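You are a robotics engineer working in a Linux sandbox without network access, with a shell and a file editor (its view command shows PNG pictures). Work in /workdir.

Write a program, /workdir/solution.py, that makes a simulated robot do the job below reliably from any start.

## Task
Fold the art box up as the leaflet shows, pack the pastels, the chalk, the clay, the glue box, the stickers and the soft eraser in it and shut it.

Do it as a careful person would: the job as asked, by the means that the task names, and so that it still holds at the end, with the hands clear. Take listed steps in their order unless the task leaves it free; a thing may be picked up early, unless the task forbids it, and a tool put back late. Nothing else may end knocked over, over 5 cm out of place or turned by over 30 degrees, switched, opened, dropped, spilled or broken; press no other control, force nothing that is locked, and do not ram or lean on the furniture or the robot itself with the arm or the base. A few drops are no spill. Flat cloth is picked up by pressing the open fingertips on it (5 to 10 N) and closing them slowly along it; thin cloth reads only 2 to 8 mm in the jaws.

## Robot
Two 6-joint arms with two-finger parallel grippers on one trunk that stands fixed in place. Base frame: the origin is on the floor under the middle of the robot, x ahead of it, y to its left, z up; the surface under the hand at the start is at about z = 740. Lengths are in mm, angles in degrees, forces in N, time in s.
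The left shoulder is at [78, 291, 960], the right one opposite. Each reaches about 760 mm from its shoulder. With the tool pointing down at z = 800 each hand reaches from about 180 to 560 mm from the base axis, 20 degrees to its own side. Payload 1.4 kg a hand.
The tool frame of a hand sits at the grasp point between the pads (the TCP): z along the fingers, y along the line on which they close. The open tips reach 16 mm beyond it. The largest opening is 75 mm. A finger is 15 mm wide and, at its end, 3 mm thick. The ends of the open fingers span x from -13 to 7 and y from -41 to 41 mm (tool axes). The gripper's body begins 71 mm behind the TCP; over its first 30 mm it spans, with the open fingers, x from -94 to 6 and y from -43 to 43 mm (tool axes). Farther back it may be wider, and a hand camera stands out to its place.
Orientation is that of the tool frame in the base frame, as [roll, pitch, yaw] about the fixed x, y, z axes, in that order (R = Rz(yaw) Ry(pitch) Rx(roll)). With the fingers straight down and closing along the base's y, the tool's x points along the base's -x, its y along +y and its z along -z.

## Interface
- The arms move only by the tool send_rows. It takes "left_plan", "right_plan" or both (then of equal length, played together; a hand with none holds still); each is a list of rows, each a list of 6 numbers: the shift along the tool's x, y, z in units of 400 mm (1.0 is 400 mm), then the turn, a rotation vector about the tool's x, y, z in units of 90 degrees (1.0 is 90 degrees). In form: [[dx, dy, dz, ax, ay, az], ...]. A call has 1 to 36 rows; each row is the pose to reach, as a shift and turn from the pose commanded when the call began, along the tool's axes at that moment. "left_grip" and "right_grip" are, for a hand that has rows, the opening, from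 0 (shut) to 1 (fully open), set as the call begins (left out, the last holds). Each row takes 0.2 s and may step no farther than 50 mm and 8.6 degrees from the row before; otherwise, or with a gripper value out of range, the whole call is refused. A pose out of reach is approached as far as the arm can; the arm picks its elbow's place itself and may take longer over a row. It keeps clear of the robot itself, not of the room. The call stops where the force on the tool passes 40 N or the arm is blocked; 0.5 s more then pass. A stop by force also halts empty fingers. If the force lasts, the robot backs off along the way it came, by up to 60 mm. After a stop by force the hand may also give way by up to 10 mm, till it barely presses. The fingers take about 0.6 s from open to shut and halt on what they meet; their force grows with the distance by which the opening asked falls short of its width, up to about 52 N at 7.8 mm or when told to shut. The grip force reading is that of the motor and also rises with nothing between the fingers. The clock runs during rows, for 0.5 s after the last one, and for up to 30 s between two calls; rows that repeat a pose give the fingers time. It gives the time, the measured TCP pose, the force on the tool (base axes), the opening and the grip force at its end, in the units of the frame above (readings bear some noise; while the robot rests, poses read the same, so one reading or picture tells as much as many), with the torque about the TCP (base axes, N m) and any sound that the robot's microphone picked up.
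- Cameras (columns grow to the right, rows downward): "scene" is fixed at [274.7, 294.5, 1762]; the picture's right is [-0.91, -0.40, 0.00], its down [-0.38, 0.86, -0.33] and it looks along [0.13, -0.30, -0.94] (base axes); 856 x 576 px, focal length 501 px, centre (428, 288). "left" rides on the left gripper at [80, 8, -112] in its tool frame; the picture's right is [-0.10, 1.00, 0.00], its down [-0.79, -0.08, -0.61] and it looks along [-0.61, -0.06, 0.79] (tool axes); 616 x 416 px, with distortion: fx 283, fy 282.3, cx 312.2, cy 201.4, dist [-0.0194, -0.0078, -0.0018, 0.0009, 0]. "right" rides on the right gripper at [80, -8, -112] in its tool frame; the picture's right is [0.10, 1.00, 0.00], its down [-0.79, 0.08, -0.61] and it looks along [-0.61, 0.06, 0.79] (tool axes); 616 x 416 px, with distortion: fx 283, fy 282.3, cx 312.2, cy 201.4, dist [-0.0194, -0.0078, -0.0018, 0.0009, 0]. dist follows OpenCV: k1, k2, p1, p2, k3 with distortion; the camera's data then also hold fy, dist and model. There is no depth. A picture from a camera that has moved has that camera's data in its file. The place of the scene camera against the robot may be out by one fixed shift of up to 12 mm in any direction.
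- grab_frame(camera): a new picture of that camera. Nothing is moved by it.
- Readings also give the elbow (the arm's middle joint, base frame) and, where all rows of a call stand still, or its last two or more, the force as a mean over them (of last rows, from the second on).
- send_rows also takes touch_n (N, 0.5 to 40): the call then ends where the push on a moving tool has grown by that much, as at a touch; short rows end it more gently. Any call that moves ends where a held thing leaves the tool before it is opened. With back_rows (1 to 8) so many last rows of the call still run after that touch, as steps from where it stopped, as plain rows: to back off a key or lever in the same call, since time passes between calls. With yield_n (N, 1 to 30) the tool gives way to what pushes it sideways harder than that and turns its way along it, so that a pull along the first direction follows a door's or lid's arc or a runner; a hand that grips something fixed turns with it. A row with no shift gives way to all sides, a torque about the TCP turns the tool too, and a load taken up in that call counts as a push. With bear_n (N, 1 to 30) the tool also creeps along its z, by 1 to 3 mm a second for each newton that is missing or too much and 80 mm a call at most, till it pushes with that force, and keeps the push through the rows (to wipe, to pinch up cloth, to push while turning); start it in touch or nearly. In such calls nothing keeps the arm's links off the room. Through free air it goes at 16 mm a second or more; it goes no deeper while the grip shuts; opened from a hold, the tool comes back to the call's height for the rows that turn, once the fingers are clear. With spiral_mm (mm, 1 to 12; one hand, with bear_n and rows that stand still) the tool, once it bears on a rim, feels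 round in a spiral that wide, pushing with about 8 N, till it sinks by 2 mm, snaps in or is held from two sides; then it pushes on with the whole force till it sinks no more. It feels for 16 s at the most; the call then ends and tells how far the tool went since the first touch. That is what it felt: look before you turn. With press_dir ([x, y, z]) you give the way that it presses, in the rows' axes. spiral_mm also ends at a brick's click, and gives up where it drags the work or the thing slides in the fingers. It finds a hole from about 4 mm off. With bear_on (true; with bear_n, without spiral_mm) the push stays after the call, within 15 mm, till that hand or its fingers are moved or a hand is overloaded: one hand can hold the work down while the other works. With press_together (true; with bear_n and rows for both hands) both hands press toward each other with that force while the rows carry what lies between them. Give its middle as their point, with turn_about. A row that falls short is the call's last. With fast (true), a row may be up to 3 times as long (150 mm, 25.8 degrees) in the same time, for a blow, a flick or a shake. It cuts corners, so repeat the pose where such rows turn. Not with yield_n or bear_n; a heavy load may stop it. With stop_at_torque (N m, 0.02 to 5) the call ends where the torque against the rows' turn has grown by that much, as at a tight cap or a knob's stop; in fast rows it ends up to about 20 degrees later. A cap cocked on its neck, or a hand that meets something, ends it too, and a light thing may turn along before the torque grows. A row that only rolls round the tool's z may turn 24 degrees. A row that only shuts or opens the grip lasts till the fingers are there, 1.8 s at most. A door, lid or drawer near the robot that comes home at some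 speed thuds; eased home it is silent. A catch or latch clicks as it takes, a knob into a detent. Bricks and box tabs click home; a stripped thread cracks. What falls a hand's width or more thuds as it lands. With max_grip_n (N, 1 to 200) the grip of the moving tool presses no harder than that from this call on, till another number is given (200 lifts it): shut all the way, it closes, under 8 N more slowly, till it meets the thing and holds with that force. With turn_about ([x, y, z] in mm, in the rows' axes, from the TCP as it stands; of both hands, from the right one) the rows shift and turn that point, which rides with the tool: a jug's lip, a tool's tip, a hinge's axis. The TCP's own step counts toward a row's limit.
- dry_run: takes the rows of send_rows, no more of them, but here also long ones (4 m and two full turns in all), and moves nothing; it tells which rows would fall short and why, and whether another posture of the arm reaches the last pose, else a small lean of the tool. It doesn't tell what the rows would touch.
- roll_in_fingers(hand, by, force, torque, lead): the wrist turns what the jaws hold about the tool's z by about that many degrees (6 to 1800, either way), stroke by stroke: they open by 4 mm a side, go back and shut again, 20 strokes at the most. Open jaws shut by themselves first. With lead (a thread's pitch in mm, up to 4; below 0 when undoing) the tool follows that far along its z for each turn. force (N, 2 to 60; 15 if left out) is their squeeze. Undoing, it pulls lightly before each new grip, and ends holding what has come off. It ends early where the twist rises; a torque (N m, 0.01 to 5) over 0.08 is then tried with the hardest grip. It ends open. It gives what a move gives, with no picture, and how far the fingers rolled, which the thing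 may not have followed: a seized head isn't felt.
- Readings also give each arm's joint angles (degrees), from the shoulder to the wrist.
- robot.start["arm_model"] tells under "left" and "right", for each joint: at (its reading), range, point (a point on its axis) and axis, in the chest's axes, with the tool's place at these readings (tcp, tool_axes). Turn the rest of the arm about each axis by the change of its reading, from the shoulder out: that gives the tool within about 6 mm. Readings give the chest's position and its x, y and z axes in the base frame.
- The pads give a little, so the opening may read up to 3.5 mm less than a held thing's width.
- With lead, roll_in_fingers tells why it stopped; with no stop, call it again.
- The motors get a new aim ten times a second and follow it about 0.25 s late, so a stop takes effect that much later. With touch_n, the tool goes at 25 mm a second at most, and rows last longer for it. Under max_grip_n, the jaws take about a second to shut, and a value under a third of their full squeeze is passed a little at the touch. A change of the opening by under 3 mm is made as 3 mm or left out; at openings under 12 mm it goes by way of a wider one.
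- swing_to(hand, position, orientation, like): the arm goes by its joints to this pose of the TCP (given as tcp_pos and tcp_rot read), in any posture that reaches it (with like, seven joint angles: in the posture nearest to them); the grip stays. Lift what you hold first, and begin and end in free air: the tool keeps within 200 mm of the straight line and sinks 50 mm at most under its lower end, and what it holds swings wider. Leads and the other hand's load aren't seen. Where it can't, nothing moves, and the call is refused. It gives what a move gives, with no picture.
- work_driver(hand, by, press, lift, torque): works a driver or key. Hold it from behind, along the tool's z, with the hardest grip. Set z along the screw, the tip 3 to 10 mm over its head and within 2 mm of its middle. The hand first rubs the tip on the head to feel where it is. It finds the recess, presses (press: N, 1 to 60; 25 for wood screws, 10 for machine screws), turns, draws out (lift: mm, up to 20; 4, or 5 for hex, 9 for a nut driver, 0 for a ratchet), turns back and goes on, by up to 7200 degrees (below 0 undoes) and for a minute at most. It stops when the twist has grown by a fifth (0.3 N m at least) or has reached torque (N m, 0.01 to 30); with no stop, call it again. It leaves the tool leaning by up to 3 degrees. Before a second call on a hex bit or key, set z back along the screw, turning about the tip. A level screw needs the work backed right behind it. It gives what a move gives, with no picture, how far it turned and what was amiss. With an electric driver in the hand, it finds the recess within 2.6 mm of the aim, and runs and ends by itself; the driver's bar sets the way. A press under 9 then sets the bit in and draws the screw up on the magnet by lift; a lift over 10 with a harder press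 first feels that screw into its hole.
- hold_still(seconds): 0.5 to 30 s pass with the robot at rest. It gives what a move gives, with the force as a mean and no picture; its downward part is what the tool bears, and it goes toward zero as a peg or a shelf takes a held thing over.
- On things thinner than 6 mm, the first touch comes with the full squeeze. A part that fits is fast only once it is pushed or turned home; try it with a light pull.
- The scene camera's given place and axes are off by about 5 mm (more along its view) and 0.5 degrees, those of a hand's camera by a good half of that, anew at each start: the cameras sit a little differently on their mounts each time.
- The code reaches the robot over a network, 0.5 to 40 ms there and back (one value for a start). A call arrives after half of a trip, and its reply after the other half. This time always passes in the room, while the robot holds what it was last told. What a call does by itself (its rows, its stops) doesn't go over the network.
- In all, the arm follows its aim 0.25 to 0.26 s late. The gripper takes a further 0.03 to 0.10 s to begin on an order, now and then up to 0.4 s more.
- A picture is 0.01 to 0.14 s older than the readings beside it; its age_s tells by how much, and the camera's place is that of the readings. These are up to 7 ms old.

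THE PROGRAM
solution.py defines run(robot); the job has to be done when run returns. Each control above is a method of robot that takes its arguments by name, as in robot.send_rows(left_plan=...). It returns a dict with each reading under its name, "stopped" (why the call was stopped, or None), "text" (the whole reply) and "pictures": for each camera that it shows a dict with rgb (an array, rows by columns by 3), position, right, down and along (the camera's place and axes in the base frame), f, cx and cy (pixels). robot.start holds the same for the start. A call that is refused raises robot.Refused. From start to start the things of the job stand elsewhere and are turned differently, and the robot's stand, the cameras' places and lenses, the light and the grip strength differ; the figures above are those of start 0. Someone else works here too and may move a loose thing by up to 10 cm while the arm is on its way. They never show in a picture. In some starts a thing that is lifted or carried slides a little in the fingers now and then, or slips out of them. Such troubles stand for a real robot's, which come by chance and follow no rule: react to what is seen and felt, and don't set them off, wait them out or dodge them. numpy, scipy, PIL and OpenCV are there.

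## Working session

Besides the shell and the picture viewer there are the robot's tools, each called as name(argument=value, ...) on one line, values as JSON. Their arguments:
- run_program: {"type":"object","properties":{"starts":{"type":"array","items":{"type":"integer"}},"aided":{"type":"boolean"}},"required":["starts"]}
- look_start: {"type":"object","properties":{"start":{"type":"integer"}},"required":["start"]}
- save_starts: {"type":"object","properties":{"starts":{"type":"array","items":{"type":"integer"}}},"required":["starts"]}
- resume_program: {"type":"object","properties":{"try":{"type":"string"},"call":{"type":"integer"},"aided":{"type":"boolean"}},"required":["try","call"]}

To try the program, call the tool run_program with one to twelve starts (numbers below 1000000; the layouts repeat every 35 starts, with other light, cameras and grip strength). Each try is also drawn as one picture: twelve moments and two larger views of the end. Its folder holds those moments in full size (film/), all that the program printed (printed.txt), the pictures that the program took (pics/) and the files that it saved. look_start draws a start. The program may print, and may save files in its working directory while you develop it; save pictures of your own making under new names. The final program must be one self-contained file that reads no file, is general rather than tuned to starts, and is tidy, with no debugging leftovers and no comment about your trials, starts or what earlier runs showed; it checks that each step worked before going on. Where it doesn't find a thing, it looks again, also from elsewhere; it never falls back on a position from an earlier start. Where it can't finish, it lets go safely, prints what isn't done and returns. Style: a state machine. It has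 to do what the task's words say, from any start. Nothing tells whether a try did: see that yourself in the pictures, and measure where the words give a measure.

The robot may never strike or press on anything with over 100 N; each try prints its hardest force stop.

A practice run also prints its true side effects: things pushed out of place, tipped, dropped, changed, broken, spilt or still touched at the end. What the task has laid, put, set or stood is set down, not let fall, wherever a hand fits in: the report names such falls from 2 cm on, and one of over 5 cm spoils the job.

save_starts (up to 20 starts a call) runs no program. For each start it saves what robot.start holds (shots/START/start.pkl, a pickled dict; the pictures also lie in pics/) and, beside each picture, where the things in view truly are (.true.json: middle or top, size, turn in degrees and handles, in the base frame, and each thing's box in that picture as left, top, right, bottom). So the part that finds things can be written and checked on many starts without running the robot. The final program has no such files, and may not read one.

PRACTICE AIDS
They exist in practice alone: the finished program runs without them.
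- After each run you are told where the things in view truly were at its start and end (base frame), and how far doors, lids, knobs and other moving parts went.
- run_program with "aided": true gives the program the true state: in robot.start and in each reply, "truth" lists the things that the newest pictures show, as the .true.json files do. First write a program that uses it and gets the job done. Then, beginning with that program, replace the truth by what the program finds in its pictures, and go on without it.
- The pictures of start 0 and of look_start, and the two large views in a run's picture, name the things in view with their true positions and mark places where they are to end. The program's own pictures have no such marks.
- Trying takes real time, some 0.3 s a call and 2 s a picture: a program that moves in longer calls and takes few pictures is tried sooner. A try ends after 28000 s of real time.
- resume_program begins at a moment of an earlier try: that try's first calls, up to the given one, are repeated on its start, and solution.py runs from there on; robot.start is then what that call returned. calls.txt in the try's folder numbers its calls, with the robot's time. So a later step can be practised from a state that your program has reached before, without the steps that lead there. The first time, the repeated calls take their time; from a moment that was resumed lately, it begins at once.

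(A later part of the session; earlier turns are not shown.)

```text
truly, at the start (base frame, mm): art box middle [386.0, -16.0, 741.0], turned 12.0 degrees; pastels middle [308.0, 534.0, 748.0], turned 38.0 degrees; art box inside top [386.0, -14.0, 743.0], turned 12.0 degrees; chalk middle [392.0, 419.0, 750.0], turned -82.0 degrees; clay middle [587.0, 338.0, 749.0], turned -77.0 degrees; glue box middle [357.0, -349.0, 750.0], turned 40.0 degrees; stickers middle [542.0, -322.0, 750.0], turned -97.0 degrees; soft eraser middle [304.0, -258.0, 748.0], turned -74.0 degrees; art box left front ear middle [285.0, -153.0, 741.0], turned to -0.0 degrees (shut 90.0, open 0.0); art box left side middle [261.0, -43.0, 741.0], turned to 0.0 degrees (shut 90.0, open 0.0); art box front wall middle [411.0, -126.0, 741.0], turned to -0.0 degrees (shut 90.0, open 0.0); art box wall top middle [417.0, -155.0, 741.0], turned to -0.0 degrees (shut 90.0, open 0.0); art box inner wall middle [423.0, -184.0, 741.0], turned to -0.0 degrees (shut 90.0, open 0.0); art box lid flap middle [316.0, 302.0, 741.0], turned to 0.0 degrees (shut 90.0, open 0.0); art box left back ear middle [237.0, 67.0, 741.0], turned to 0.0 degrees (shut 90.0, open 0.0); art box back wall middle [362.0, 95.0, 741.0], turned to -0.0 degrees (shut 90.0, open 0.0)
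truly, at the end (base frame, mm): art box middle [386.0, -16.0, 742.0], turned 12.0 degrees; pastels middle [308.0, 534.0, 748.0], turned 38.0 degrees; art box inside top [386.0, -14.0, 743.0], turned 12.0 degrees; chalk middle [392.0, 419.0, 750.0], turned -82.0 degrees; clay middle [587.0, 338.0, 749.0], turned -77.0 degrees; stickers middle [542.0, -322.0, 750.0], turned -97.0 degrees; soft eraser middle [251.0, -339.0, 748.0], turned 180.0 degrees; art box right front ear middle [535.0, -98.0, 742.0], turned to 0.1 degrees (shut 90.0, open 0.0); art box right side middle [511.0, 12.0, 741.0], turned to -0.0 degrees (shut 90.0, open 0.0); art box left back ear middle [237.0, 67.0, 742.0], turned to -0.0 degrees (shut 90.0, open 0.0); art box back wall middle [362.0, 95.0, 742.0], turned to -0.0 degrees (shut 90.0, open 0.0); art box front wall middle [411.0, -126.0, 742.0], turned to 0.0 degrees (shut 90.0, open 0.0); art box left side middle [261.0, -43.0, 742.0], turned to -0.0 degrees (shut 90.0, open 0.0); art box wall top middle [417.0, -155.0, 742.0], turned to -0.0 degrees (shut 90.0, open 0.0); art box inner wall middle [423.0, -184.0, 742.0], turned to -0.0 degrees (shut 90.0, open 0.0); art box left lid wing middle [223.0, 179.0, 742.0], turned to -0.0 degrees (shut 90.0, open 0.0)
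truly, parts that move: art box left front ear turns from 90 (shut) to 0 (open) degrees: -0 at the start, -0 to -0 on the way, -0 at the end; art box left side turns from 90 (shut) to 0 (open) degrees: 0 at the start, 0 to 0 on the way, -0 at the end; art box front wall turns from 90 (shut) to 0 (open) degrees: -0 at the start, -0 to -0 on the way, 0 at the end; art box wall top turns from 90 (shut) to 0 (open) degrees: -0 at the start, -0 to -0 on the way, -0 at the end; art box inner wall turns from 90 (shut) to 0 (open) degrees: -0 at the start, -0 to -0 on the way, -0 at the end; art box lid flap turns from 90 (shut) to 0 (open) degrees: 0 at the start, 0 to 0 on the way, 0 at the end; art box left back ear turns from 90 (shut) to 0 (open) degrees: 0 at the start, 0 to 0 on the way, -0 at the end; art box back wall turns from 90 (shut) to 0 (open) degrees: -0 at the start, -0 to -0 on the way, -0 at the end

start 6: the program ran to its end; ended at 97 s after 57 calls; force stops 0; side effects: none; picture: runs/058_start6/film.png
truly, at the start (base frame, mm): art box middle [364.0, -77.0, 741.0], turned -25.0 degrees; pastels middle [409.0, 345.0, 748.0], turned 141.0 degrees; art box inside top [365.0, -75.0, 743.0], turned -25.0 degrees; chalk middle [275.0, 279.0, 750.0], turned 171.0 degrees; clay middle [665.0, 237.0, 749.0], turned -148.0 degrees; glue box middle [327.0, -342.0, 750.0], turned -31.0 degrees; stickers middle [458.0, -423.0, 750.0], turned 173.0 degrees; soft eraser middle [491.0, -295.0, 748.0], turned -179.0 degrees; art box wall top middle [304.0, -207.0, 741.0], turned to -0.0 degrees (shut 90.0, open 0.0); art box inner wall middle [291.0, -233.0, 741.0], turned to -0.0 degrees (shut 90.0, open 0.0); art box front wall middle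 [316.0, -180.0, 741.0], turned to -0.0 degrees (shut 90.0, open 0.0); art box right front ear middle [433.0, -233.0, 741.0], turned to -0.0 degrees (shut 90.0, open 0.0); art box left front ear middle [200.0, -125.0, 741.0], turned to -0.0 degrees (shut 90.0, open 0.0); art box right side middle [480.0, -131.0, 741.0], turned to 0.0 degrees (shut 90.0, open 0.0); art box left side middle [248.0, -23.0, 741.0], turned to 0.0 degrees (shut 90.0, open 0.0); art box back wall middle [412.0, 26.0, 741.0], turned to -0.0 degrees (shut 90.0, open 0.0)
truly, at the end (base frame, mm): art box middle [364.0, -77.0, 741.0], turned -25.0 degrees; pastels middle [409.0, 345.0, 748.0], turned 141.0 degrees; art box inside top [365.0, -75.0, 743.0], turned -25.0 degrees; clay middle [665.0, 237.0, 749.0], turned -148.0 degrees; glue box middle [327.0, -342.0, 750.0], turned -31.0 degrees; stickers middle [458.0, -423.0, 750.0], turned 173.0 degrees; soft eraser middle [491.0, -295.0, 748.0], turned -179.0 degrees; art box right front ear middle [433.0, -233.0, 741.0], turned to -0.0 degrees (shut 90.0, open 0.0); art box lid flap middle [501.0, 218.0, 741.0], turned to 0.0 degrees (shut 90.0, open 0.0); art box lid middle [457.0, 124.0, 741.0], turned to 0.0 degrees (shut 90.0, open 0.0); art box right side middle [480.0, -131.0, 741.0], turned to 0.0 degrees (shut 90.0, open 0.0); art box left lid wing middle [352.0, 177.0, 741.0], turned to 0.0 degrees (shut 90.0, open 0.0); art box front wall middle [316.0, -180.0, 741.0], turned to -0.0 degrees (shut 90.0, open 0.0); art box wall top middle [304.0, -207.0, 741.0], turned to -0.0 degrees (shut 90.0, open 0.0); art box inner wall middle [291.0, -233.0, 741.0], turned to -0.0 degrees (shut 90.0, open 0.0); art box back wall middle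 [412.0, 26.0, 741.0], turned to -0.0 degrees (shut 90.0, open 0.0)
truly, parts that move: art box wall top turns from 90 (shut) to 0 (open) degrees: -0 at the start, -0 to -0 on the way, -0 at the end; art box inner wall turns from 90 (shut) to 0 (open) degrees: -0 at the start, -0 to -0 on the way, -0 at the end; art box front wall turns from 90 (shut) to 0 (open) degrees: -0 at the start, -0 to -0 on the way, -0 at the end; art box right front ear turns from 90 (shut) to 0 (open) degrees: -0 at the start, -0 to -0 on the way, -0 at the end; art box left front ear turns from 90 (shut) to 0 (open) degrees: -0 at the start, -0 to -0 on the way, -0 at the end; art box right side turns from 90 (shut) to 0 (open) degrees: 0 at the start, 0 to 0 on the way, 0 at the end; art box left side turns from 90 (shut) to 0 (open) degrees: 0 at the start, 0 to 0 on the way, 0 at the end; art box back wall turns from 90 (shut) to 0 (open) degrees: -0 at the start, -0 to -0 on the way, -0 at the end

start 13: the program ran to its end; ended at 868 s after 531 calls; force stops 0; side effects: none; picture: runs/058_start13/film.png
truly, at the start (base frame, mm): art box middle [450.0, -109.0, 741.0], turned 6.0 degrees; pastels middle [441.0, 440.0, 748.0], turned -10.0 degrees; art box inside top [450.0, -108.0, 743.0], turned 6.0 degrees; chalk middle [491.0, 299.0, 750.0], turned 139.0 degrees; clay middle [621.0, 215.0, 749.0], turned -49.0 degrees; glue box middle [431.0, -386.0, 750.0], turned 53.0 degrees; stickers middle [711.0, -451.0, 750.0], turned 41.0 degrees; soft eraser middle [645.0, -360.0, 748.0], turned 78.0 degrees; art box left front ear middle [334.0, -234.0, 741.0], turned to -0.0 degrees (shut 90.0, open 0.0); art box front wall middle [461.0, -222.0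, 741.0], turned to -0.0 degrees (shut 90.0, open 0.0); art box left side middle [322.0, -122.0, 741.0], turned to 0.0 degrees (shut 90.0, open 0.0); art box wall top middle [464.0, -252.0, 741.0], turned to -0.0 degrees (shut 90.0, open 0.0); art box inner wall middle [467.0, -281.0, 741.0], turned to -0.0 degrees (shut 90.0, open 0.0); art box left back ear middle [312.0, -10.0, 741.0], turned to 0.0 degrees (shut 90.0, open 0.0); art box right front ear middle [588.0, -209.0, 741.0], turned to -0.0 degrees (shut 90.0, open 0.0); art box back wall middle [439.0, 3.0, 741.0], turned to -0.0 degrees (shut 90.0, open 0.0)
truly, at the end (base frame, mm): art box wall top middle [470.0, -178.0, 795.0], turned to 84.4 degrees (shut 90.0, open 0.0); art box front wall middle [470.0, -182.0, 768.0], turned to 89.5 degrees (shut 90.0, open 0.0); art box inner wall middle [470.0, -175.0, 769.0], turned to 94.7 degrees (shut 90.0, open 0.0); art box lid flap middle [470.0, -170.0, 766.0], turned to 85.3 degrees (shut 90.0, open 0.0); art box left side middle [367.0, -96.0, 768.0], turned to 89.7 degrees (shut 90.0, open 0.0); art box left lid wing middle [371.0, -92.0, 771.0], turned to 88.4 degrees (shut 90.0, open 0.0); art box lid middle [469.0, -88.0, 791.0], turned to 94.5 degrees (shut 90.0, open 0.0); art box left back ear middle [395.0, -12.0, 768.0], turned to 89.6 degrees (shut 90.0, open 0.0); art box right side middle [570.0, -93.0, 768.0], turned to 89.7 degrees (shut 90.0, open 0.0); art box back wall middle [468.0, -7.0, 768.0], turned to 87.8 degrees (shut 90.0, open 0.0)
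truly, parts that move: art box left front ear turns from 90 (shut) to 0 (open) degrees: -0 at the start, -78.1 to 156.8 on the way, 89.6 at the end; art box front wall turns from 90 (shut) to 0 (open) degrees: -0 at the start, -0 to 90.5 on the way, 89.5 at the end; art box left side turns from 90 (shut) to 0 (open) degrees: 0 at the start, 0 to 161.1 on the way, 89.7 at the end; art box wall top turns from 90 (shut) to 0 (open) degrees: -0 at the start, -0 to 97.4 on the way, 84.4 at the end; art box inner wall turns from 90 (shut) to 0 (open) degrees: -0 at the start, -0 to 120.3 on the way, 94.7 at the end; art box left back ear turns from 90 (shut) to 0 (open) degrees: 0 at the start, -78.1 to 172 on the way, 89.6 at the end; art box right front ear turns from 90 (shut) to 0 (open) degrees: -0 at the start, -75.8 to 154.9 on the way, 89.6 at the end; art box back wall turns from 90 (shut) to 0 (open) degrees: -0 at the start, -2.1 to 90.5 on the way, 87.8 at the end

start 14: the program ran to its end; ended at 758 s after 422 calls; force stops 0; side effects: art box roll is still touched; art box inner is still touched; art box lid is still touched; art box flap is still touched; picture: runs/058_start14/film.png
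truly, at the start (base frame, mm): art box middle [403.0, -8.0, 741.0], turned 13.0 degrees; pastels middle [376.0, 423.0, 748.0], turned -135.0 degrees; art box inside top [402.0, -6.0, 743.0], turned 13.0 degrees; chalk middle [529.0, 366.0, 750.0], turned 22.0 degrees; clay middle [485.0, 473.0, 749.0], turned 177.0 degrees; glue box middle [393.0, -315.0, 750.0], turned -177.0 degrees; stickers middle [608.0, -388.0, 750.0], turned 114.0 degrees; soft eraser middle [532.0, -308.0, 748.0], turned -16.0 degrees; art box lid middle [354.0, 208.0, 741.0], turned to -0.0 degrees (shut 90.0, open 0.0); art box back wall middle [378.0, 102.0, 741.0], turned to -0.0 degrees (shut 90.0, open 0.0); art box left front ear middle [303.0, -146.0, 741.0], turned to -0.0 degrees (shut 90.0, open 0.0); art box wall top middle [435.0, -148.0, 741.0], turned to -0.0 degrees (shut 90.0, open 0.0); art box inner wall middle [441.0, -176.0, 741.0], turned to -0.0 degrees (shut 90.0, open 0.0); art box front wall middle [428.0, -119.0, 741.0], turned to -0.0 degrees (shut 90.0, open 0.0); art box left lid wing middle [238.0, 185.0, 741.0], turned to 0.0 degrees (shut 90.0, open 0.0); art box left back ear middle [253.0, 73.0, 741.0], turned to 0.0 degrees (shut 90.0, open 0.0)
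truly, at the end (base frame, mm): art box middle [447.0, -63.0, 741.0], turned -6.0 degrees; pastels middle [412.0, -26.0, 751.0], turned 174.0 degrees; chalk middle [412.0, -25.0, 770.0], turned -7.0 degrees; clay middle [406.0, -90.0, 752.0], turned 174.0 degrees; glue box middle [492.0, -71.0, 753.0], turned -97.0 degrees; stickers middle [489.0, -70.0, 773.0], turned -96.0 degrees; soft eraser middle [416.0, -93.0, 769.0], turned -7.0 degrees; art box wall top middle [438.0, -146.0, 795.0], turned to 87.3 degrees (shut 90.0, open 0.0); art box front wall middle [437.0, -150.0, 768.0], turned to 89.5 degrees (shut 90.0, open 0.0); art box inner wall middle [438.0, -143.0, 769.0], turned to 91.9 degrees (shut 90.0, open 0.0); art box lid middle [448.0, -50.0, 832.0], turned to 62.0 degrees (shut 90.0, open 0.0); art box lid flap middle [439.0, -135.0, 852.0], turned to 79.8 degrees (shut 90.0, open 0.0); art box left lid wing middle [350.0, -52.0, 816.0], turned to 88.2 degrees (shut 90.0, open 0.0); art box back wall middle [456.0, 23.0, 768.0], turned to 90.5 degrees (shut 90.0, open 0.0); art box left side middle [346.0, -52.0, 768.0], turned to 90.1 degrees (shut 90.0, open 0.0); art box left back ear middle [384.0, 27.0, 768.0], turned to 90.3 degrees (shut 90.0, open 0.0)
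truly, parts that move: art box lid turns from 90 (shut) to 0 (open) degrees: -0 at the start, -1.3 to 62.5 on the way, 62 at the end; art box back wall turns from 90 (shut) to 0 (open) degrees: -0 at the start, -0.4 to 90.5 on the way, 90.5 at the end; art box left front ear turns from 90 (shut) to 0 (open) degrees: -0 at the start, -77.1 to 156.7 on the way, 89.6 at the end; art box wall top turns from 90 (shut) to 0 (open) degrees: -0 at the start, -0 to 97.5 on the way, 87.3 at the end; art box inner wall turns from 90 (shut) to 0 (open) degrees: -0 at the start, -0 to 119.7 on the way, 91.9 at the end; art box front wall turns from 90 (shut) to 0 (open) degrees: -0 at the start, -0 to 90.5 on the way, 89.5 at the end; art box left lid wing turns from 90 (shut) to 0 (open) degrees: 0 at the start, 0 to 149.4 on the way, 88.2 at the end; art box left back ear turns from 90 (shut) to 0 (open) degrees: 0 at the start, -77 to 172 on the way, 90.3 at the end

start 18: the program ran to its end; ended at 319 s after 159 calls; force stops 1, the hardest at 40 N; side effects: art box is still touched; picture: runs/058_start18/film.png
truly, at the start (base frame, mm): art box middle [391.0, 58.0, 741.0], turned 0.0 degrees; pastels middle [464.0, 501.0, 748.0], turned 71.0 degrees; art box inside top [391.0, 59.0, 743.0], turned 0.0 degrees; chalk middle [658.0, 325.0, 750.0], turned -161.0 degrees; clay middle [620.0, 460.0, 749.0], turned 82.0 degrees; glue box middle [668.0, -281.0, 750.0], turned -37.0 degrees; stickers middle [513.0, -237.0, 750.0], turned -68.0 degrees; soft eraser middle [329.0, -288.0, 748.0], turned -168.0 degrees; art box back wall middle [391.0, 171.0, 741.0], turned to -0.0 degrees (shut 90.0, open 0.0); art box wall top middle [391.0, -86.0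, 741.0], turned to -0.0 degrees (shut 90.0, open 0.0); art box front wall middle [391.0, -56.0, 741.0], turned to -0.0 degrees (shut 90.0, open 0.0); art box left front ear middle [263.0, -55.0, 741.0], turned to -0.0 degrees (shut 90.0, open 0.0); art box lid middle [391.0, 279.0, 741.0], turned to 0.0 degrees (shut 90.0, open 0.0); art box inner wall middle [391.0, -115.0, 741.0], turned to -0.0 degrees (shut 90.0, open 0.0); art box left lid wing middle [273.0, 282.0, 741.0], turned to 0.0 degrees (shut 90.0, open 0.0); art box left back ear middle [263.0, 170.0, 741.0], turned to 0.0 degrees (shut 90.0, open 0.0)
truly, at the end (base frame, mm): art box middle [381.0, 31.0, 742.0], turned -21.0 degrees; pastels middle [464.0, 501.0, 748.0], turned 71.0 degrees; art box inside top [382.0, 32.0, 743.0], turned -21.0 degrees; chalk middle [658.0, 325.0, 750.0], turned -161.0 degrees; clay middle [620.0, 460.0, 749.0], turned 82.0 degrees; glue box middle [668.0, -281.0, 750.0], turned -37.0 degrees; stickers middle [513.0, -237.0, 750.0], turned -68.0 degrees; soft eraser middle [329.0, -288.0, 748.0], turned -168.0 degrees; art box back wall middle [422.0, 136.0, 742.0], turned to 0.2 degrees (shut 90.0, open 0.0); art box inner wall middle [321.0, -124.0, 761.0], turned to -0.4 degrees (shut 90.0, open 0.0); art box front wall middle [340.0, -75.0, 741.0], turned to -0.0 degrees (shut 90.0, open 0.0); art box left front ear middle [268.0, -36.0, 769.0], turned to 48.4 degrees (shut 90.0, open 0.0); art box wall top middle [330.0, -102.0, 744.0], turned to 36.8 degrees (shut 90.0, open 0.0); art box right front ear middle [417.0, -84.0, 768.0], turned to 68.9 degrees (shut 90.0, open 0.0); art box left back ear middle [306.0, 173.0, 767.0], turned to -39.5 degrees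 (shut 90.0, open 0.0); art box right back ear middle [531.0, 86.0, 768.0], turned to -38.4 degrees (shut 90.0, open 0.0)
truly, parts that move: art box back wall turns from 90 (shut) to 0 (open) degrees: -0 at the start, -0.3 to 3.1 on the way, 0.2 at the end; art box wall top turns from 90 (shut) to 0 (open) degrees: -0 at the start, -0 to 36.8 on the way, 36.8 at the end; art box front wall turns from 90 (shut) to 0 (open) degrees: -0 at the start, -0 to 2.2 on the way, -0 at the end; art box left front ear turns from 90 (shut) to 0 (open) degrees: -0 at the start, -77.9 to 99.7 on the way, 48.4 at the end; art box lid turns from 90 (shut) to 0 (open) degrees: 0 at the start, -0.3 to 0 on the way, -0.3 at the end; art box inner wall turns from 90 (shut) to 0 (open) degrees: -0 at the start, -3.2 to -0 on the way, -0.4 at the end; art box left lid wing turns from 90 (shut) to 0 (open) degrees: 0 at the start, 0 to 0 on the way, 0 at the end; art box left back ear turns from 90 (shut) to 0 (open) degrees: 0 at the start, -77.9 to 0 on the way, -39.5 at the end

start 22: the program ran to its end; ended at 141 s after 74 calls; force stops 0; side effects: art box right side is still touched; picture: runs/058_start22/film.png
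truly, at the start (base frame, mm): art box middle [367.0, -99.0, 741.0], turned 20.0 degrees; pastels middle [367.0, 368.0, 748.0], turned 18.0 degrees; art box inside top [366.0, -98.0, 743.0], turned 20.0 degrees; chalk middle [525.0, 301.0, 750.0], turned 177.0 degrees; clay middle [529.0, 175.0, 749.0], turned -174.0 degrees; glue box middle [310.0, -465.0, 750.0], turned 67.0 degrees; stickers middle [540.0, -366.0, 750.0], turned 8.0 degrees; soft eraser middle [444.0, -350.0, 748.0], turned -148.0 degrees; art box lid flap middle [254.0, 205.0, 741.0], turned to 0.0 degrees (shut 90.0, open 0.0); art box left front ear middle [285.0, -249.0, 741.0], turned to -0.0 degrees (shut 90.0, open 0.0); art box right lid wing middle [399.0, 152.0, 741.0], turned to 0.0 degrees (shut 90.0, open 0.0); art box inner wall middle [426.0, -261.0, 741.0], turned to -0.0 degrees (shut 90.0, open 0.0); art box wall top middle [416.0, -234.0, 741.0], turned to -0.0 degrees (shut 90.0, open 0.0); green gym shirt middle [478.0, 830.0, 742.0], its own corners (two of the hem, then the upper outer ends) [[246.0, 663.0, 742.0], [246.0, 996.0, 742.0], [593.0, 1082.0, 743.0], [592.0, 577.0, 743.0]], the middle of its top edge [680.0, 830.0, 742.0], 100% lying open; art box front wall middle [406.0, -206.0, 741.0], turned to -0.0 degrees (shut 90.0, open 0.0); art box lid middle [290.0, 108.0, 741.0], turned to -0.0 degrees (shut 90.0, open 0.0)
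truly, at the end (base frame, mm): art box middle [367.0, -99.0, 742.0], turned 20.0 degrees; pastels middle [367.0, 368.0, 748.0], turned 18.0 degrees; art box inside top [366.0, -98.0, 743.0], turned 20.0 degrees; chalk middle [525.0, 301.0, 750.0], turned 177.0 degrees; clay middle [527.0, 399.0, 749.0], turned -180.0 degrees; glue box middle [310.0, -465.0, 750.0], turned 67.0 degrees; stickers middle [540.0, -366.0, 750.0], turned 8.0 degrees; soft eraser middle [444.0, -350.0, 748.0], turned -148.0 degrees; art box right back ear middle [448.0, 51.0, 742.0], turned to 0.1 degrees (shut 90.0, open 0.0); art box right side middle [487.0, -55.0, 741.0], turned to -0.0 degrees (shut 90.0, open 0.0); art box left side middle [246.0, -144.0, 742.0], turned to -0.0 degrees (shut 90.0, open 0.0); art box left front ear middle [285.0, -249.0, 742.0], turned to -0.0 degrees (shut 90.0, open 0.0); art box back wall middle [327.0, 7.0, 741.0], turned to 0.0 degrees (shut 90.0, open 0.0); art box right lid wing middle [399.0, 152.0, 741.0], turned to 0.0 degrees (shut 90.0, open 0.0); art box left back ear middle [208.0, -38.0, 742.0], turned to 0.0 degrees (shut 90.0, open 0.0); art box right front ear middle [526.0, -161.0, 742.0], turned to 0.0 degrees (shut 90.0, open 0.0)
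truly, parts that move: art box lid flap turns from 90 (shut) to 0 (open) degrees: 0 at the start, 0 to 0 on the way, 0 at the end; art box left front ear turns from 90 (shut) to 0 (open) degrees: -0 at the start, -0 to -0 on the way, -0 at the end; art box right lid wing turns from 90 (shut) to 0 (open) degrees: 0 at the start, 0 to 0 on the way, 0 at the end; art box inner wall turns from 90 (shut) to 0 (open) degrees: -0 at the start, -0 to -0 on the way, -0 at the end; art box wall top turns from 90 (shut) to 0 (open) degrees: -0 at the start, -0 to -0 on the way, -0 at the end; art box front wall turns from 90 (shut) to 0 (open) degrees: -0 at the start, -0 to -0 on the way, -0 at the end; art box lid turns from 90 (shut) to 0 (open) degrees: -0 at the start, -0 to -0 on the way, -0 at the end; art box right back ear turns from 90 (shut) to 0 (open) degrees: 0 at the start, 0 to 0.1 on the way, 0.1 at the end

start 25: the program ran to its end; ended at 813 s after 452 calls; force stops 0; side effects: none; picture: runs/058_start25/film.png
truly, at the start (base frame, mm): art box middle [461.0, -111.0, 741.0], turned 0.0 degrees; pastels middle [312.0, 308.0, 748.0], turned 93.0 degrees; art box inside top [461.0, -110.0, 743.0], turned 0.0 degrees; chalk middle [594.0, 296.0, 750.0], turned -97.0 degrees; clay middle [423.0, 337.0, 749.0], turned -167.0 degrees; glue box middle [413.0, -396.0, 750.0], turned 1.0 degrees; stickers middle [310.0, -307.0, 750.0], turned -9.0 degrees; soft eraser middle [554.0, -418.0, 748.0], turned -25.0 degrees; art box left front ear middle [332.0, -223.0, 741.0], turned to -0.0 degrees (shut 90.0, open 0.0); art box left side middle [333.0, -110.0, 741.0], turned to 0.0 degrees (shut 90.0, open 0.0); art box front wall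 middle [460.0, -225.0, 741.0], turned to -0.0 degrees (shut 90.0, open 0.0); art box wall top middle [460.0, -255.0, 741.0], turned to -0.0 degrees (shut 90.0, open 0.0); art box inner wall middle [460.0, -284.0, 741.0], turned to -0.0 degrees (shut 90.0, open 0.0); art box left back ear middle [334.0, 2.0, 741.0], turned to 0.0 degrees (shut 90.0, open 0.0); art box back wall middle [462.0, 2.0, 741.0], turned to -0.0 degrees (shut 90.0, open 0.0); art box right front ear middle [588.0, -225.0, 741.0], turned to -0.0 degrees (shut 90.0, open 0.0)
truly, at the end (base frame, mm): art box middle [398.0, -140.0, 741.0], turned -14.0 degrees; art box wall top middle [378.0, -221.0, 795.0], turned to 82.3 degrees (shut 90.0, open 0.0); art box front wall middle [377.0, -224.0, 768.0], turned to 89.5 degrees (shut 90.0, open 0.0); art box inner wall middle [379.0, -217.0, 769.0], turned to 96.9 degrees (shut 90.0, open 0.0); art box lid flap middle [380.0, -213.0, 767.0], turned to 85.8 degrees (shut 90.0, open 0.0); art box lid middle [399.0, -133.0, 792.0], turned to 94.0 degrees (shut 90.0, open 0.0); art box left lid wing middle [304.0, -113.0, 771.0], turned to 88.3 degrees (shut 90.0, open 0.0); art box left side middle [299.0, -116.0, 768.0], turned to 89.7 degrees (shut 90.0, open 0.0); art box right side middle [497.0, -163.0, 768.0], turned to 89.7 degrees (shut 90.0, open 0.0); art box left back ear middle [347.0, -42.0, 768.0], turned to 89.5 degrees (shut 90.0, open 0.0); art box back wall middle [418.0, -54.0, 768.0], turned to 87.7 degrees (shut 90.0, open 0.0)
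truly, parts that move: art box left front ear turns from 90 (shut) to 0 (open) degrees: -0 at the start, -78 to 157 on the way, 89.6 at the end; art box left side turns from 90 (shut) to 0 (open) degrees: 0 at the start, 0 to 161.1 on the way, 89.7 at the end; art box front wall turns from 90 (shut) to 0 (open) degrees: -0 at the start, -0 to 90.5 on the way, 89.5 at the end; art box wall top turns from 90 (shut) to 0 (open) degrees: -0 at the start, -0 to 91.8 on the way, 82.3 at the end; art box inner wall turns from 90 (shut) to 0 (open) degrees: -0 at the start, -0 to 120.4 on the way, 96.9 at the end; art box left back ear turns from 90 (shut) to 0 (open) degrees: 0 at the start, -78 to 172 on the way, 89.5 at the end; art box back wall turns from 90 (shut) to 0 (open) degrees: -0 at the start, -2.1 to 90.5 on the way, 87.7 at the end; art box right front ear turns from 90 (shut) to 0 (open) degrees: -0 at the start, -76.7 to 157.6 on the way, 89.6 at the end

start 30: the program ran to its end; ended at 1190 s after 967 calls; force stops 0; side effects: none; picture: runs/058_start30/film.png
truly, at the start (base frame, mm): art box middle [480.0, 93.0, 741.0], turned 180.0 degrees; pastels middle [323.0, 320.0, 748.0], turned 72.0 degrees; art box inside top [480.0, 91.0, 743.0], turned 180.0 degrees; chalk middle [426.0, 375.0, 750.0], turned -2.0 degrees; clay middle [690.0, 363.0, 749.0], turned -121.0 degrees; glue box middle [331.0, -416.0, 750.0], turned 100.0 degrees; stickers middle [627.0, -324.0, 750.0], turned 29.0 degrees; soft eraser middle [475.0, -385.0, 748.0], turned -62.0 degrees; art box lid flap middle [479.0, -232.0, 741.0], turned to 0.0 degrees (shut 90.0, open 0.0); art box right front ear middle [352.0, 206.0, 741.0], turned to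 -0.0 degrees (shut 90.0, open 0.0); art box right lid wing middle [361.0, -132.0, 741.0], turned to 0.0 degrees (shut 90.0, open 0.0); art box inner wall middle [480.0, 265.0, 741.0], turned to -0.0 degrees (shut 90.0, open 0.0); art box wall top middle [480.0, 236.0, 741.0], turned to -0.0 degrees (shut 90.0, open 0.0); art box front wall middle [480.0, 206.0, 741.0], turned to -0.0 degrees (shut 90.0, open 0.0); art box lid middle [479.0, -128.0, 741.0], turned to 0.0 degrees (shut 90.0, open 0.0)
truly, at the end (base frame, mm): art box middle [446.0, 58.0, 741.0], turned -174.0 degrees; pastels middle [413.0, 28.0, 751.0], turned 6.0 degrees; art box inside top [446.0, 57.0, 743.0], turned -174.0 degrees; chalk middle [412.0, 29.0, 770.0], turned 6.0 degrees; clay middle [401.0, 92.0, 752.0], turned -175.0 degrees; glue box middle [331.0, -416.0, 750.0], turned 100.0 degrees; stickers middle [627.0, -324.0, 750.0], turned 29.0 degrees; soft eraser middle [475.0, -385.0, 748.0], turned -62.0 degrees; art box front wall middle [437.0, 145.0, 768.0], turned to 89.6 degrees (shut 90.0, open 0.0); art box wall top middle [438.0, 141.0, 795.0], turned to 79.6 degrees (shut 90.0, open 0.0); art box inner wall middle [438.0, 138.0, 770.0], turned to 99.5 degrees (shut 90.0, open 0.0); art box right lid wing middle [369.0, -156.0, 815.0], turned to 88.2 degrees (shut 90.0, open 0.0); art box lid flap middle [474.0, -222.0, 848.0], turned to 76.5 degrees (shut 90.0, open 0.0); art box right side middle [345.0, 48.0, 768.0], turned to 89.1 degrees (shut 90.0, open 0.0); art box lid middle [467.0, -151.0, 794.0], turned to -0.5 degrees (shut 90.0, open 0.0); art box right back ear middle [382.0, -32.0, 768.0], turned to 90.1 degrees (shut 90.0, open 0.0)
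truly, parts that move: art box lid flap turns from 90 (shut) to 0 (open) degrees: 0 at the start, -0.2 to 149.4 on the way, 76.5 at the end; art box right front ear turns from 90 (shut) to 0 (open) degrees: -0 at the start, -77.8 to 157.1 on the way, 89.6 at the end; art box right lid wing turns from 90 (shut) to 0 (open) degrees: 0 at the start, -0.2 to 150.1 on the way, 88.2 at the end; art box inner wall turns from 90 (shut) to 0 (open) degrees: -0 at the start, -0 to 119.9 on the way, 99.5 at the end; art box wall top turns from 90 (shut) to 0 (open) degrees: -0 at the start, -0 to 97.3 on the way, 79.6 at the end; art box front wall turns from 90 (shut) to 0 (open) degrees: -0 at the start, -0 to 90.5 on the way, 89.6 at the end; art box lid turns from 90 (shut) to 0 (open) degrees: 0 at the start, -0.9 to 4.7 on the way, -0.5 at the end; art box right side turns from 90 (shut) to 0 (open) degrees: 0 at the start, 0 to 161 on the way, 89.1 at the end

start 32: the program ran to its end; ended at 891 s after 516 calls; force stops 0; side effects: none; picture: runs/058_start32/film.png
truly, at the start (base frame, mm): art box middle [430.0, 37.0, 741.0], turned 26.0 degrees; pastels middle [370.0, 458.0, 748.0], turned 115.0 degrees; art box inside top [430.0, 39.0, 743.0], turned 26.0 degrees; chalk middle [594.0, 517.0, 750.0], turned 32.0 degrees; clay middle [584.0, 346.0, 749.0], turned -151.0 degrees; glue box middle [372.0, -308.0, 750.0], turned -78.0 degrees; stickers middle [313.0, -214.0, 750.0], turned 101.0 degrees; soft eraser middle [454.0, -322.0, 748.0], turned 64.0 degrees; art box lid middle [335.0, 237.0, 741.0], turned to -0.0 degrees (shut 90.0, open 0.0); art box left front ear middle [364.0, -119.0, 741.0], turned to -0.0 degrees (shut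 90.0, open 0.0); art box left side middle [315.0, -18.0, 741.0], turned to 0.0 degrees (shut 90.0, open 0.0); art box back wall middle [381.0, 140.0, 741.0], turned to -0.0 degrees (shut 90.0, open 0.0); art box right lid wing middle [439.0, 291.0, 741.0], turned to 0.0 degrees (shut 90.0, open 0.0); art box right back ear middle [497.0, 194.0, 741.0], turned to 0.0 degrees (shut 90.0, open 0.0); art box lid flap middle [290.0, 330.0, 741.0], turned to 0.0 degrees (shut 90.0, open 0.0); art box left lid wing middle [227.0, 189.0, 741.0], turned to 0.0 degrees (shut 90.0, open 0.0)
truly, at the end (base frame, mm): art box wall top middle [371.0, -195.0, 795.0], turned to 81.3 degrees (shut 90.0, open 0.0); art box front wall middle [370.0, -199.0, 768.0], turned to 89.5 degrees (shut 90.0, open 0.0); art box inner wall middle [372.0, -192.0, 769.0], turned to 97.9 degrees (shut 90.0, open 0.0); art box lid flap middle [373.0, -187.0, 768.0], turned to 86.2 degrees (shut 90.0, open 0.0); art box lid middle [394.0, -108.0, 793.0], turned to 93.7 degrees (shut 90.0, open 0.0); art box left lid wing middle [299.0, -86.0, 772.0], turned to 88.6 degrees (shut 90.0, open 0.0); art box left side middle [294.0, -89.0, 768.0], turned to 89.7 degrees (shut 90.0, open 0.0); art box right side middle [490.0, -141.0, 768.0], turned to 89.7 degrees (shut 90.0, open 0.0); art box back wall middle [415.0, -30.0, 768.0], turned to 87.7 degrees (shut 90.0, open 0.0); art box left back ear middle [344.0, -16.0, 768.0], turned to 89.5 degrees (shut 90.0, open 0.0)
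truly, parts that move: art box lid turns from 90 (shut) to 0 (open) degrees: -0 at the start, -1.1 to 94.6 on the way, 93.7 at the end; art box left front ear turns from 90 (shut) to 0 (open) degrees: -0 at the start, -77.8 to 156.5 on the way, 89.6 at the end; art box left side turns from 90 (shut) to 0 (open) degrees: 0 at the start, 0 to 161 on the way, 89.7 at the end; art box back wall turns from 90 (shut) to 0 (open) degrees: -0 at the start, -0.7 to 90.5 on the way, 87.7 at the end; art box right lid wing turns from 90 (shut) to 0 (open) degrees: 0 at the start, -0.2 to 150.2 on the way, 88.3 at the end; art box right back ear turns from 90 (shut) to 0 (open) degrees: 0 at the start, -56.9 to 172 on the way, 90.1 at the end; art box lid flap turns from 90 (shut) to 0 (open) degrees: 0 at the start, 0 to 149.2 on the way, 86.2 at the end; art box left lid wing turns from 90 (shut) to 0 (open) degrees: 0 at the start, 0 to 150.7 on the way, 88.6 at the end
```

```bash
cd /workdir; pkill -f mon.txt; awk 'NR%12==1{print $1,$4,$8,$9,$NF}' /tmp/mon.txt | head -20; cat > dev/t.sh <<'E'
# t.sh RUN N starts...: the last N log lines without traceback
r=$1; n=$2; shift; shift
for s in "$@"; do echo "--- $s"; grep -v -E '^( {4,}[^ >]|  File|Traceback|lib.Trouble)' /workdir/runs/${r}_start$s/log.txt | tail -$n | cut -c1-210; done
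E
sh dev/t.sh 058 7 0 14 3 5 6 22; sh dev/t.sh 058 22 18
```

```text
09:40:29 391 3593 0.64 1
09:43:30 3104 879 7.98 25
09:46:30 2325 1659 1.30 17
09:49:31 2094 1890 0.18 15
09:52:31 2094 1890 0.71 15
09:55:31 2092 1891 1.03 15
09:58:31 2096 1887 0.29 15
10:01:31 2090 1894 0.26 15
10:04:32 625 3359 0.02 3
10:07:32 616 3368 0.12 3
--- 0
  front: r tip [ -0.3 -83.1  19.1] err [-0.3  0.1  1.1] [0.3 0.1 0.1] F [-0.9 -0.8  0.7] w 8.6
plan 8
SNAP 28 back lid 0.73 [473. -59.] -7 err [-0.5  1.4  0. ] tilt 0 top=86/81 inner=94/98 back=92 lid=61
== tuck_flap at call 451, 786 s, cpu 0.5
   >> ['stopped in row 5 (right hand): the held thing left the tool; the commanded pose is now the measured one']
TROUBLE tuck_flap an arm was stopped in row 5 (right hand): the held thing left the tool; the commanded pose is now the measured one

--- 14
  front: r tip [ -0.8 -82.1  19.3] err [-0.8  1.1  1.3] [0.1 0.1 0.2] F [-0.6  0.  -0. ] w 8.6
plan 8
SNAP 31 back lid 0.66 [445. -59.] -6 err [-1.2  0.7 -0.2] tilt 0 top=84/87 back=91 lid=61
== tuck_flap at call 418, 756 s, cpu 0.5
   >> ['stopped in row 4 (right hand): the held thing left the tool; the commanded pose is now the measured one']
TROUBLE tuck_flap an arm was stopped in row 4 (right hand): the held thing left the tool; the commanded pose is now the measured one

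--- 3
  OFF right [32.2  5.7] call 85 [ 60.5  18.8 143.4 -20.9 105.2 -29.3] [ 60.2  20.9 144.5 -18.4 105.9 -28. ]
  route right -1
SNAP 1 near far 0.86 [415. -32.] -15 err [ 0.9 -0.2  0. ] tilt 0 far=0 near=57
  evidence [[126.0, 165.0], [77.0, 79.0]]
== raise_sides at call 89, 176 s, cpu 1.1
TROUBLE raise_sides a pose is out of reach of the right arm

--- 5
   >> ['left hand out of reach, approached as far as the arm can: row 11 (row 11: the arm would meet the other arm; short by 22.0 mm and 3.0 degrees)']
  route left -10
   >> ['left hand out of reach, approached as far as the arm can: row 1 (row 1: the arm would meet the other arm; short by 17.0 mm and 0.0 degrees)']
  route left -12
   >> ['left hand out of reach, approached as far as the arm can: row 1 (row 1: the arm would meet the other arm; short by 15.0 mm and 0.0 degrees)']
TROUBLE hook_side the left arm does not get where it should

--- 6
  route left -2
  route left -11
  route left -10
  route left -26
TROUBLE survey there is no free way for the left arm

--- 22
== hook_side at call 65, 120 s, cpu 4.2
SNAP 0 look 0.96 [ 367. -100.] 20 err [-0.  -0.2 -0. ] tilt 0 
   >> ["right hand out of reach, approached as far as the arm can: row 21 (row 21: the arm would meet the robot's body; short by 5.0 mm and 3.0 degrees)"]
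   >> ["right hand out of reach, approached as far as the arm can: row 8 (row 8: the arm would meet the robot's body; short by 21.0 mm and 0.0 degrees)"]
   >> ["right hand out of reach, approached as far as the arm can: row 9 (row 9: the arm would meet the robot's body; short by 4.0 mm and 0.0 degrees)"]
TROUBLE hook_side the right arm does not get where it should

--- 18
SNAP 5 near_front_ear 0.76 [373.  31.] -24 err [-1.4 -0.4  0.2] tilt 0 nfe=60/49
  evidence [[5.0, 9.0]]
SNAP 6 near_front_ear 0.78 [373.  31.] -24 err [-2.  -0.2  0. ] tilt 0 nfe=93/49
  evidence [[67.0, 105.0]]
== front_ears at call 121, 238 s, cpu 0.8
== raise_front at call 121, 238 s, cpu 0.0
  CLOSE right -12 [ -7.3 -63.5  88.5]
SNAP 7 front 0.74 [376.  35.] -21 err [-3.2  0.1 -0.2] tilt 0 ffe=91/69 front=16? top=0/35
  evidence [[23.0, 27.0]]
== raise_front at call 131, 261 s, cpu 0.4
  CLOSE right -3 [ -7.3 -63.5  88.5]
SNAP 8 front 0.73 [377.  35.] -21 err [-2.8 -0.  -0.1] tilt 0 ffe=92/69 front=16?
  evidence [[23.0, 27.0]]
== raise_front at call 141, 283 s, cpu 0.4
  CLOSE right -2 [ -7.3 -63.5  88.5]
SNAP 9 front 0.73 [377.  34.] -21 err [-2.2 -0.2  0. ] tilt 0 ffe=92/69 front=16? top=0/35
  evidence [[22.0, 26.0]]
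== raise_front at call 151, 304 s, cpu 0.4
  CLOSE right -1 [ -7.3 -63.5  88.5]
   >> ['stops so far: 1, the hardest at 40 N', 'stopped in row 25 (left hand): the force on the tool passed its limit at 40 N (the readings are from after the stop); the commanded pose is now the measured one']
TROUBLE raise_front an arm was stopped in row 25 (left hand): the force on the tool passed its limit at 40 N (the readings are from after the stop); the commanded pose is now the measured one
```

```bash
cd /workdir; sh dev/t.sh 058 200 3 | tail -32; sh dev/t.sh 058 200 18 | head -48
```

```text
--- 3
blank [386.7 -66.3] 33.1 err [ 0.7 -1.3] 0.1 offsets [-0.2  0.1  0.2  3.2  0.8 -0.3 -0.5 -0.9 -0.8 -0.  -0. ] [-0.4  0.   0.5 -2.4 -1.9  2.   0.1  1.7  0.  -0.2 -0. ]
things [('past', (-1, -2, 0, 17)), ('glue', (1, -1, 0, 20)), ('stic', (3, -2, 0, 20)), ('chal', (1, -1, -1, 21)), ('clay', (1, -1, 0, 18)), ('soft', (2, 0, 1, 16))]
table [205.7 -66.3] 0.0 [(array([ 0., -1.,  0.]), np.float64(476.0))]
== plan_work at call 48, 73 s, cpu 21.4
work 4.5 [400. -60.] -15 ['chalk'] 0 right [7]
  found chalk [550.2 135.5 750.5] err [ 0.8 -1.1  0.5] 0 (85, 36, 21) tilt 0
  pick chalk left [1.9 0.9]
  at chalk: l tip [246.4  80.3   3.3] err [1.2 0.6 1.7] [ 0.   0.2 -0.1] F [ 0.2 -0.6 -0.4] w 62.2
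  lifted: l tip [245.6  81.5  33.8] err [-1.6  1.6 -7.8] [0.4 0.4 0.1] F [ 2.5 -2.9 -0.7] w 35.9
  CLOSE left -2 [284.8 395.5   1.6]
  put: l tip [280.3 395.1   1. ] err [-4.5 -0.4 -0.6] [-0.1  1.  -0. ] F [-0.4  0.1  3.2] w 35.9
  found chalk [404.9 417.4 750.5] err [-0.2  1.   0.5] 0 (85, 36, 21) tilt 0
  put chalk [5.7 0.1]
== hook_side at call 65, 115 s, cpu 4.0
SNAP 0 look 0.96 [387. -67.] 33 err [-0.1 -0.2 -0.1] tilt 0 
  OFF right [54.5 12.2] call 76 [  19.1   -5.6  157.     4.    57.4 -103.8] [  19.4   -6.3  155.3   -4.7   54.2 -105. ]
  side: r tip [-123.3  -22.6   78.2] err [11.5  0.2  8.4] [-1.2 -3.   1.8] F [ 2.4  2.2 -1.4] w 1.9
  OFF right [53.8  9.5] call 78 [  24.6   -0.5  129.9   40.5   62.8 -105.4] [  23.1   -3.5  126.1   37.5   60.4 -102.6]
== carry_blank at call 81, 155 s, cpu 0.3
  OFF right [32.   4.8] call 83 [ 44.   19.1 130.1   3.9  76.2 -30.8] [ 44.   22.3 131.6   3.6  77.2 -30.1]
  OFF right [36.9  5.8] call 84 [ 30.2  37.  105.2  32.2  50.3 -37.5] [ 30.6  40.2 107.1  33.5  51.1 -38.6]
  OFF right [32.2  5.7] call 85 [ 60.5  18.8 143.4 -20.9 105.2 -29.3] [ 60.2  20.9 144.5 -18.4 105.9 -28. ]
  route right -1
SNAP 1 near far 0.86 [415. -32.] -15 err [ 0.9 -0.2  0. ] tilt 0 far=0 near=57
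  evidence [[126.0, 165.0], [77.0, 79.0]]
== raise_sides at call 89, 176 s, cpu 1.1
TROUBLE raise_sides a pose is out of reach of the right arm

--- 18
blank [389.6  59.3] 0.1 err [-1.4  1.3] 0.1 offsets [-0.6  0.2  0.  -2.8 -0.8  5.  -0.3 -1.3  0.1  0.1  0.3] [ 0.3 -0.   0.3  0.   0.6 -1.7 -0.1  2.  -1.9 -0.1 -0.3]
things [('past', (-2, 2, -1, 17)), ('glue', (1, 4, 3, 20)), ('stic', (-1, 3, 0, 20)), ('chal', (-2, 3, 2, 21)), ('clay', (-2, 2, -3, 18)), ('soft', (0, 3, -1, 16))]
table [254.6  58.1] 0.5 [(array([ 0., -1.,  0.]), np.float64(430.11536356336035))]
== plan_work at call 48, 79 s, cpu 20.6
work 11.5 [385.  20.] -15 [] 0 left [7, 7]
== hook_side at call 48, 79 s, cpu 3.4
SNAP 0 look 0.96 [390.  59.] 0 err [0.  0.1 0. ] tilt 0 
  OFF left [15.8  2.9] call 60 [ 56.3  -2.1 159.4 -23.2 103.1 -56.8] [ 57.1  -2.1 160.2 -21.7 102.  -54.8]
  side: l tip [-100.1   17.6   99.7] err [12.3 -3.1 10.7] [-0.4 -2.9  0.2] F [ 5.5 -1.9 -2.9] w 2.2
  OFF left [17.6  3.6] call 61 [ 41.4  -5.9 133.1  15.8  86.4 -62.9] [ 40.7  -5.6 132.5  12.8  87.2 -63.1]
== carry_blank at call 64, 123 s, cpu 0.3
  CLOSE left 2 [-140.4   38.5   60.3]
SNAP 1 near far 0.92 [380.  22.] -15 err [0.6 0.1 0.1] tilt 0 far=19 near=58
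  evidence [[131.0, 151.0], [65.0, 67.0]]
== raise_sides at call 72, 140 s, cpu 0.4
  OFF right [138.9  26.7] call 82 [ 35.9  42.5  97.7  19.9  73.1 -33.3] [ 37.7  49.8 103.1  32.4  67.8 -30.3]
SNAP 2 far far_front_ear 0.81 [377.  22.] -15 err [-0.4 -0.3  0.3] tilt 0 far=91 ffe=-36
  evidence [[143.0, 195.0], [31.0, 35.0]]
== raise_sides at call 84, 177 s, cpu 0.5
SNAP 3 near near_front_ear 0.85 [377.  23.] -15 err [-2.2  0.6  0.1] tilt 0 near=93/89 nfe=-40
  evidence [[116.0, 142.0], [32.0, 35.0]]
== raise_sides at call 92, 194 s, cpu 0.4
== front_ears at call 92, 194 s, cpu 0.0
plan 8
  grip: r tip [ 126.9 -114.9   35.1] err [0.1 2.8 1.4] [ 0.5 -0.  -0.1] F [-0.2 -0.7  0.7] w 2.2
  OFF right [37.2 14.5] call 100 [23.1 45.3 89.  48.  76.4 94.3] [ 22.6  46.1  88.8  41.1  74.8 108.3]
  bent: r tip [ 54.1 -66.1  34.4] err [-30.9 -22.7   1.2] [-3.3  1.  14.1] F [-2.4 -7.6  6.5] w 3.2
SNAP 4 far_front_ear 0.78 [374.  32.] -24 err [-1.  -0.3  0.1] tilt 0 far=85/82 near=93/89 ffe=92/69
  evidence [[67.0, 89.0]]
== front_ears at call 105, 217 s, cpu 0.5
plan -19
  grip: r tip [-128.8 -115.3   34.3] err [-0.8  0.5 -0.3] [-0.1 -0.1 -0.5] F [1.5 2.6 0.7] w 2.2
  bent: r tip [-54.4 -73.2  32.1] err [3.3 2.6 0.7] [ 0.4 -1.1 -0.1] F [0.3 2.3 0.2] w 2.2
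SNAP 5 near_front_ear 0.76 [373.  31.] -24 err [-1.4 -0.4  0.2] tilt 0 nfe=60/49
  evidence [[5.0, 9.0]]
SNAP 6 near_front_ear 0.78 [373.  31.] -24 err [-2.  -0.2  0. ] tilt 0 nfe=93/49
  evidence [[67.0, 105.0]]
== front_ears at call 121, 238 s, cpu 0.8
== raise_front at call 121, 238 s, cpu 0.0
  CLOSE right -12 [ -7.3 -63.5  88.5]
SNAP 7 front 0.74 [376.  35.] -21 err [-3.2  0.1 -0.2] tilt 0 ffe=91/69 front=16? top=0/35
  evidence [[23.0, 27.0]]
== raise_front at call 131, 261 s, cpu 0.4
  CLOSE right -3 [ -7.3 -63.5  88.5]
SNAP 8 front 0.73 [377.  35.] -21 err [-2.8 -0.  -0.1] tilt 0 ffe=92/69 front=16?
  evidence [[23.0, 27.0]]
== raise_front at call 141, 283 s, cpu 0.4
```

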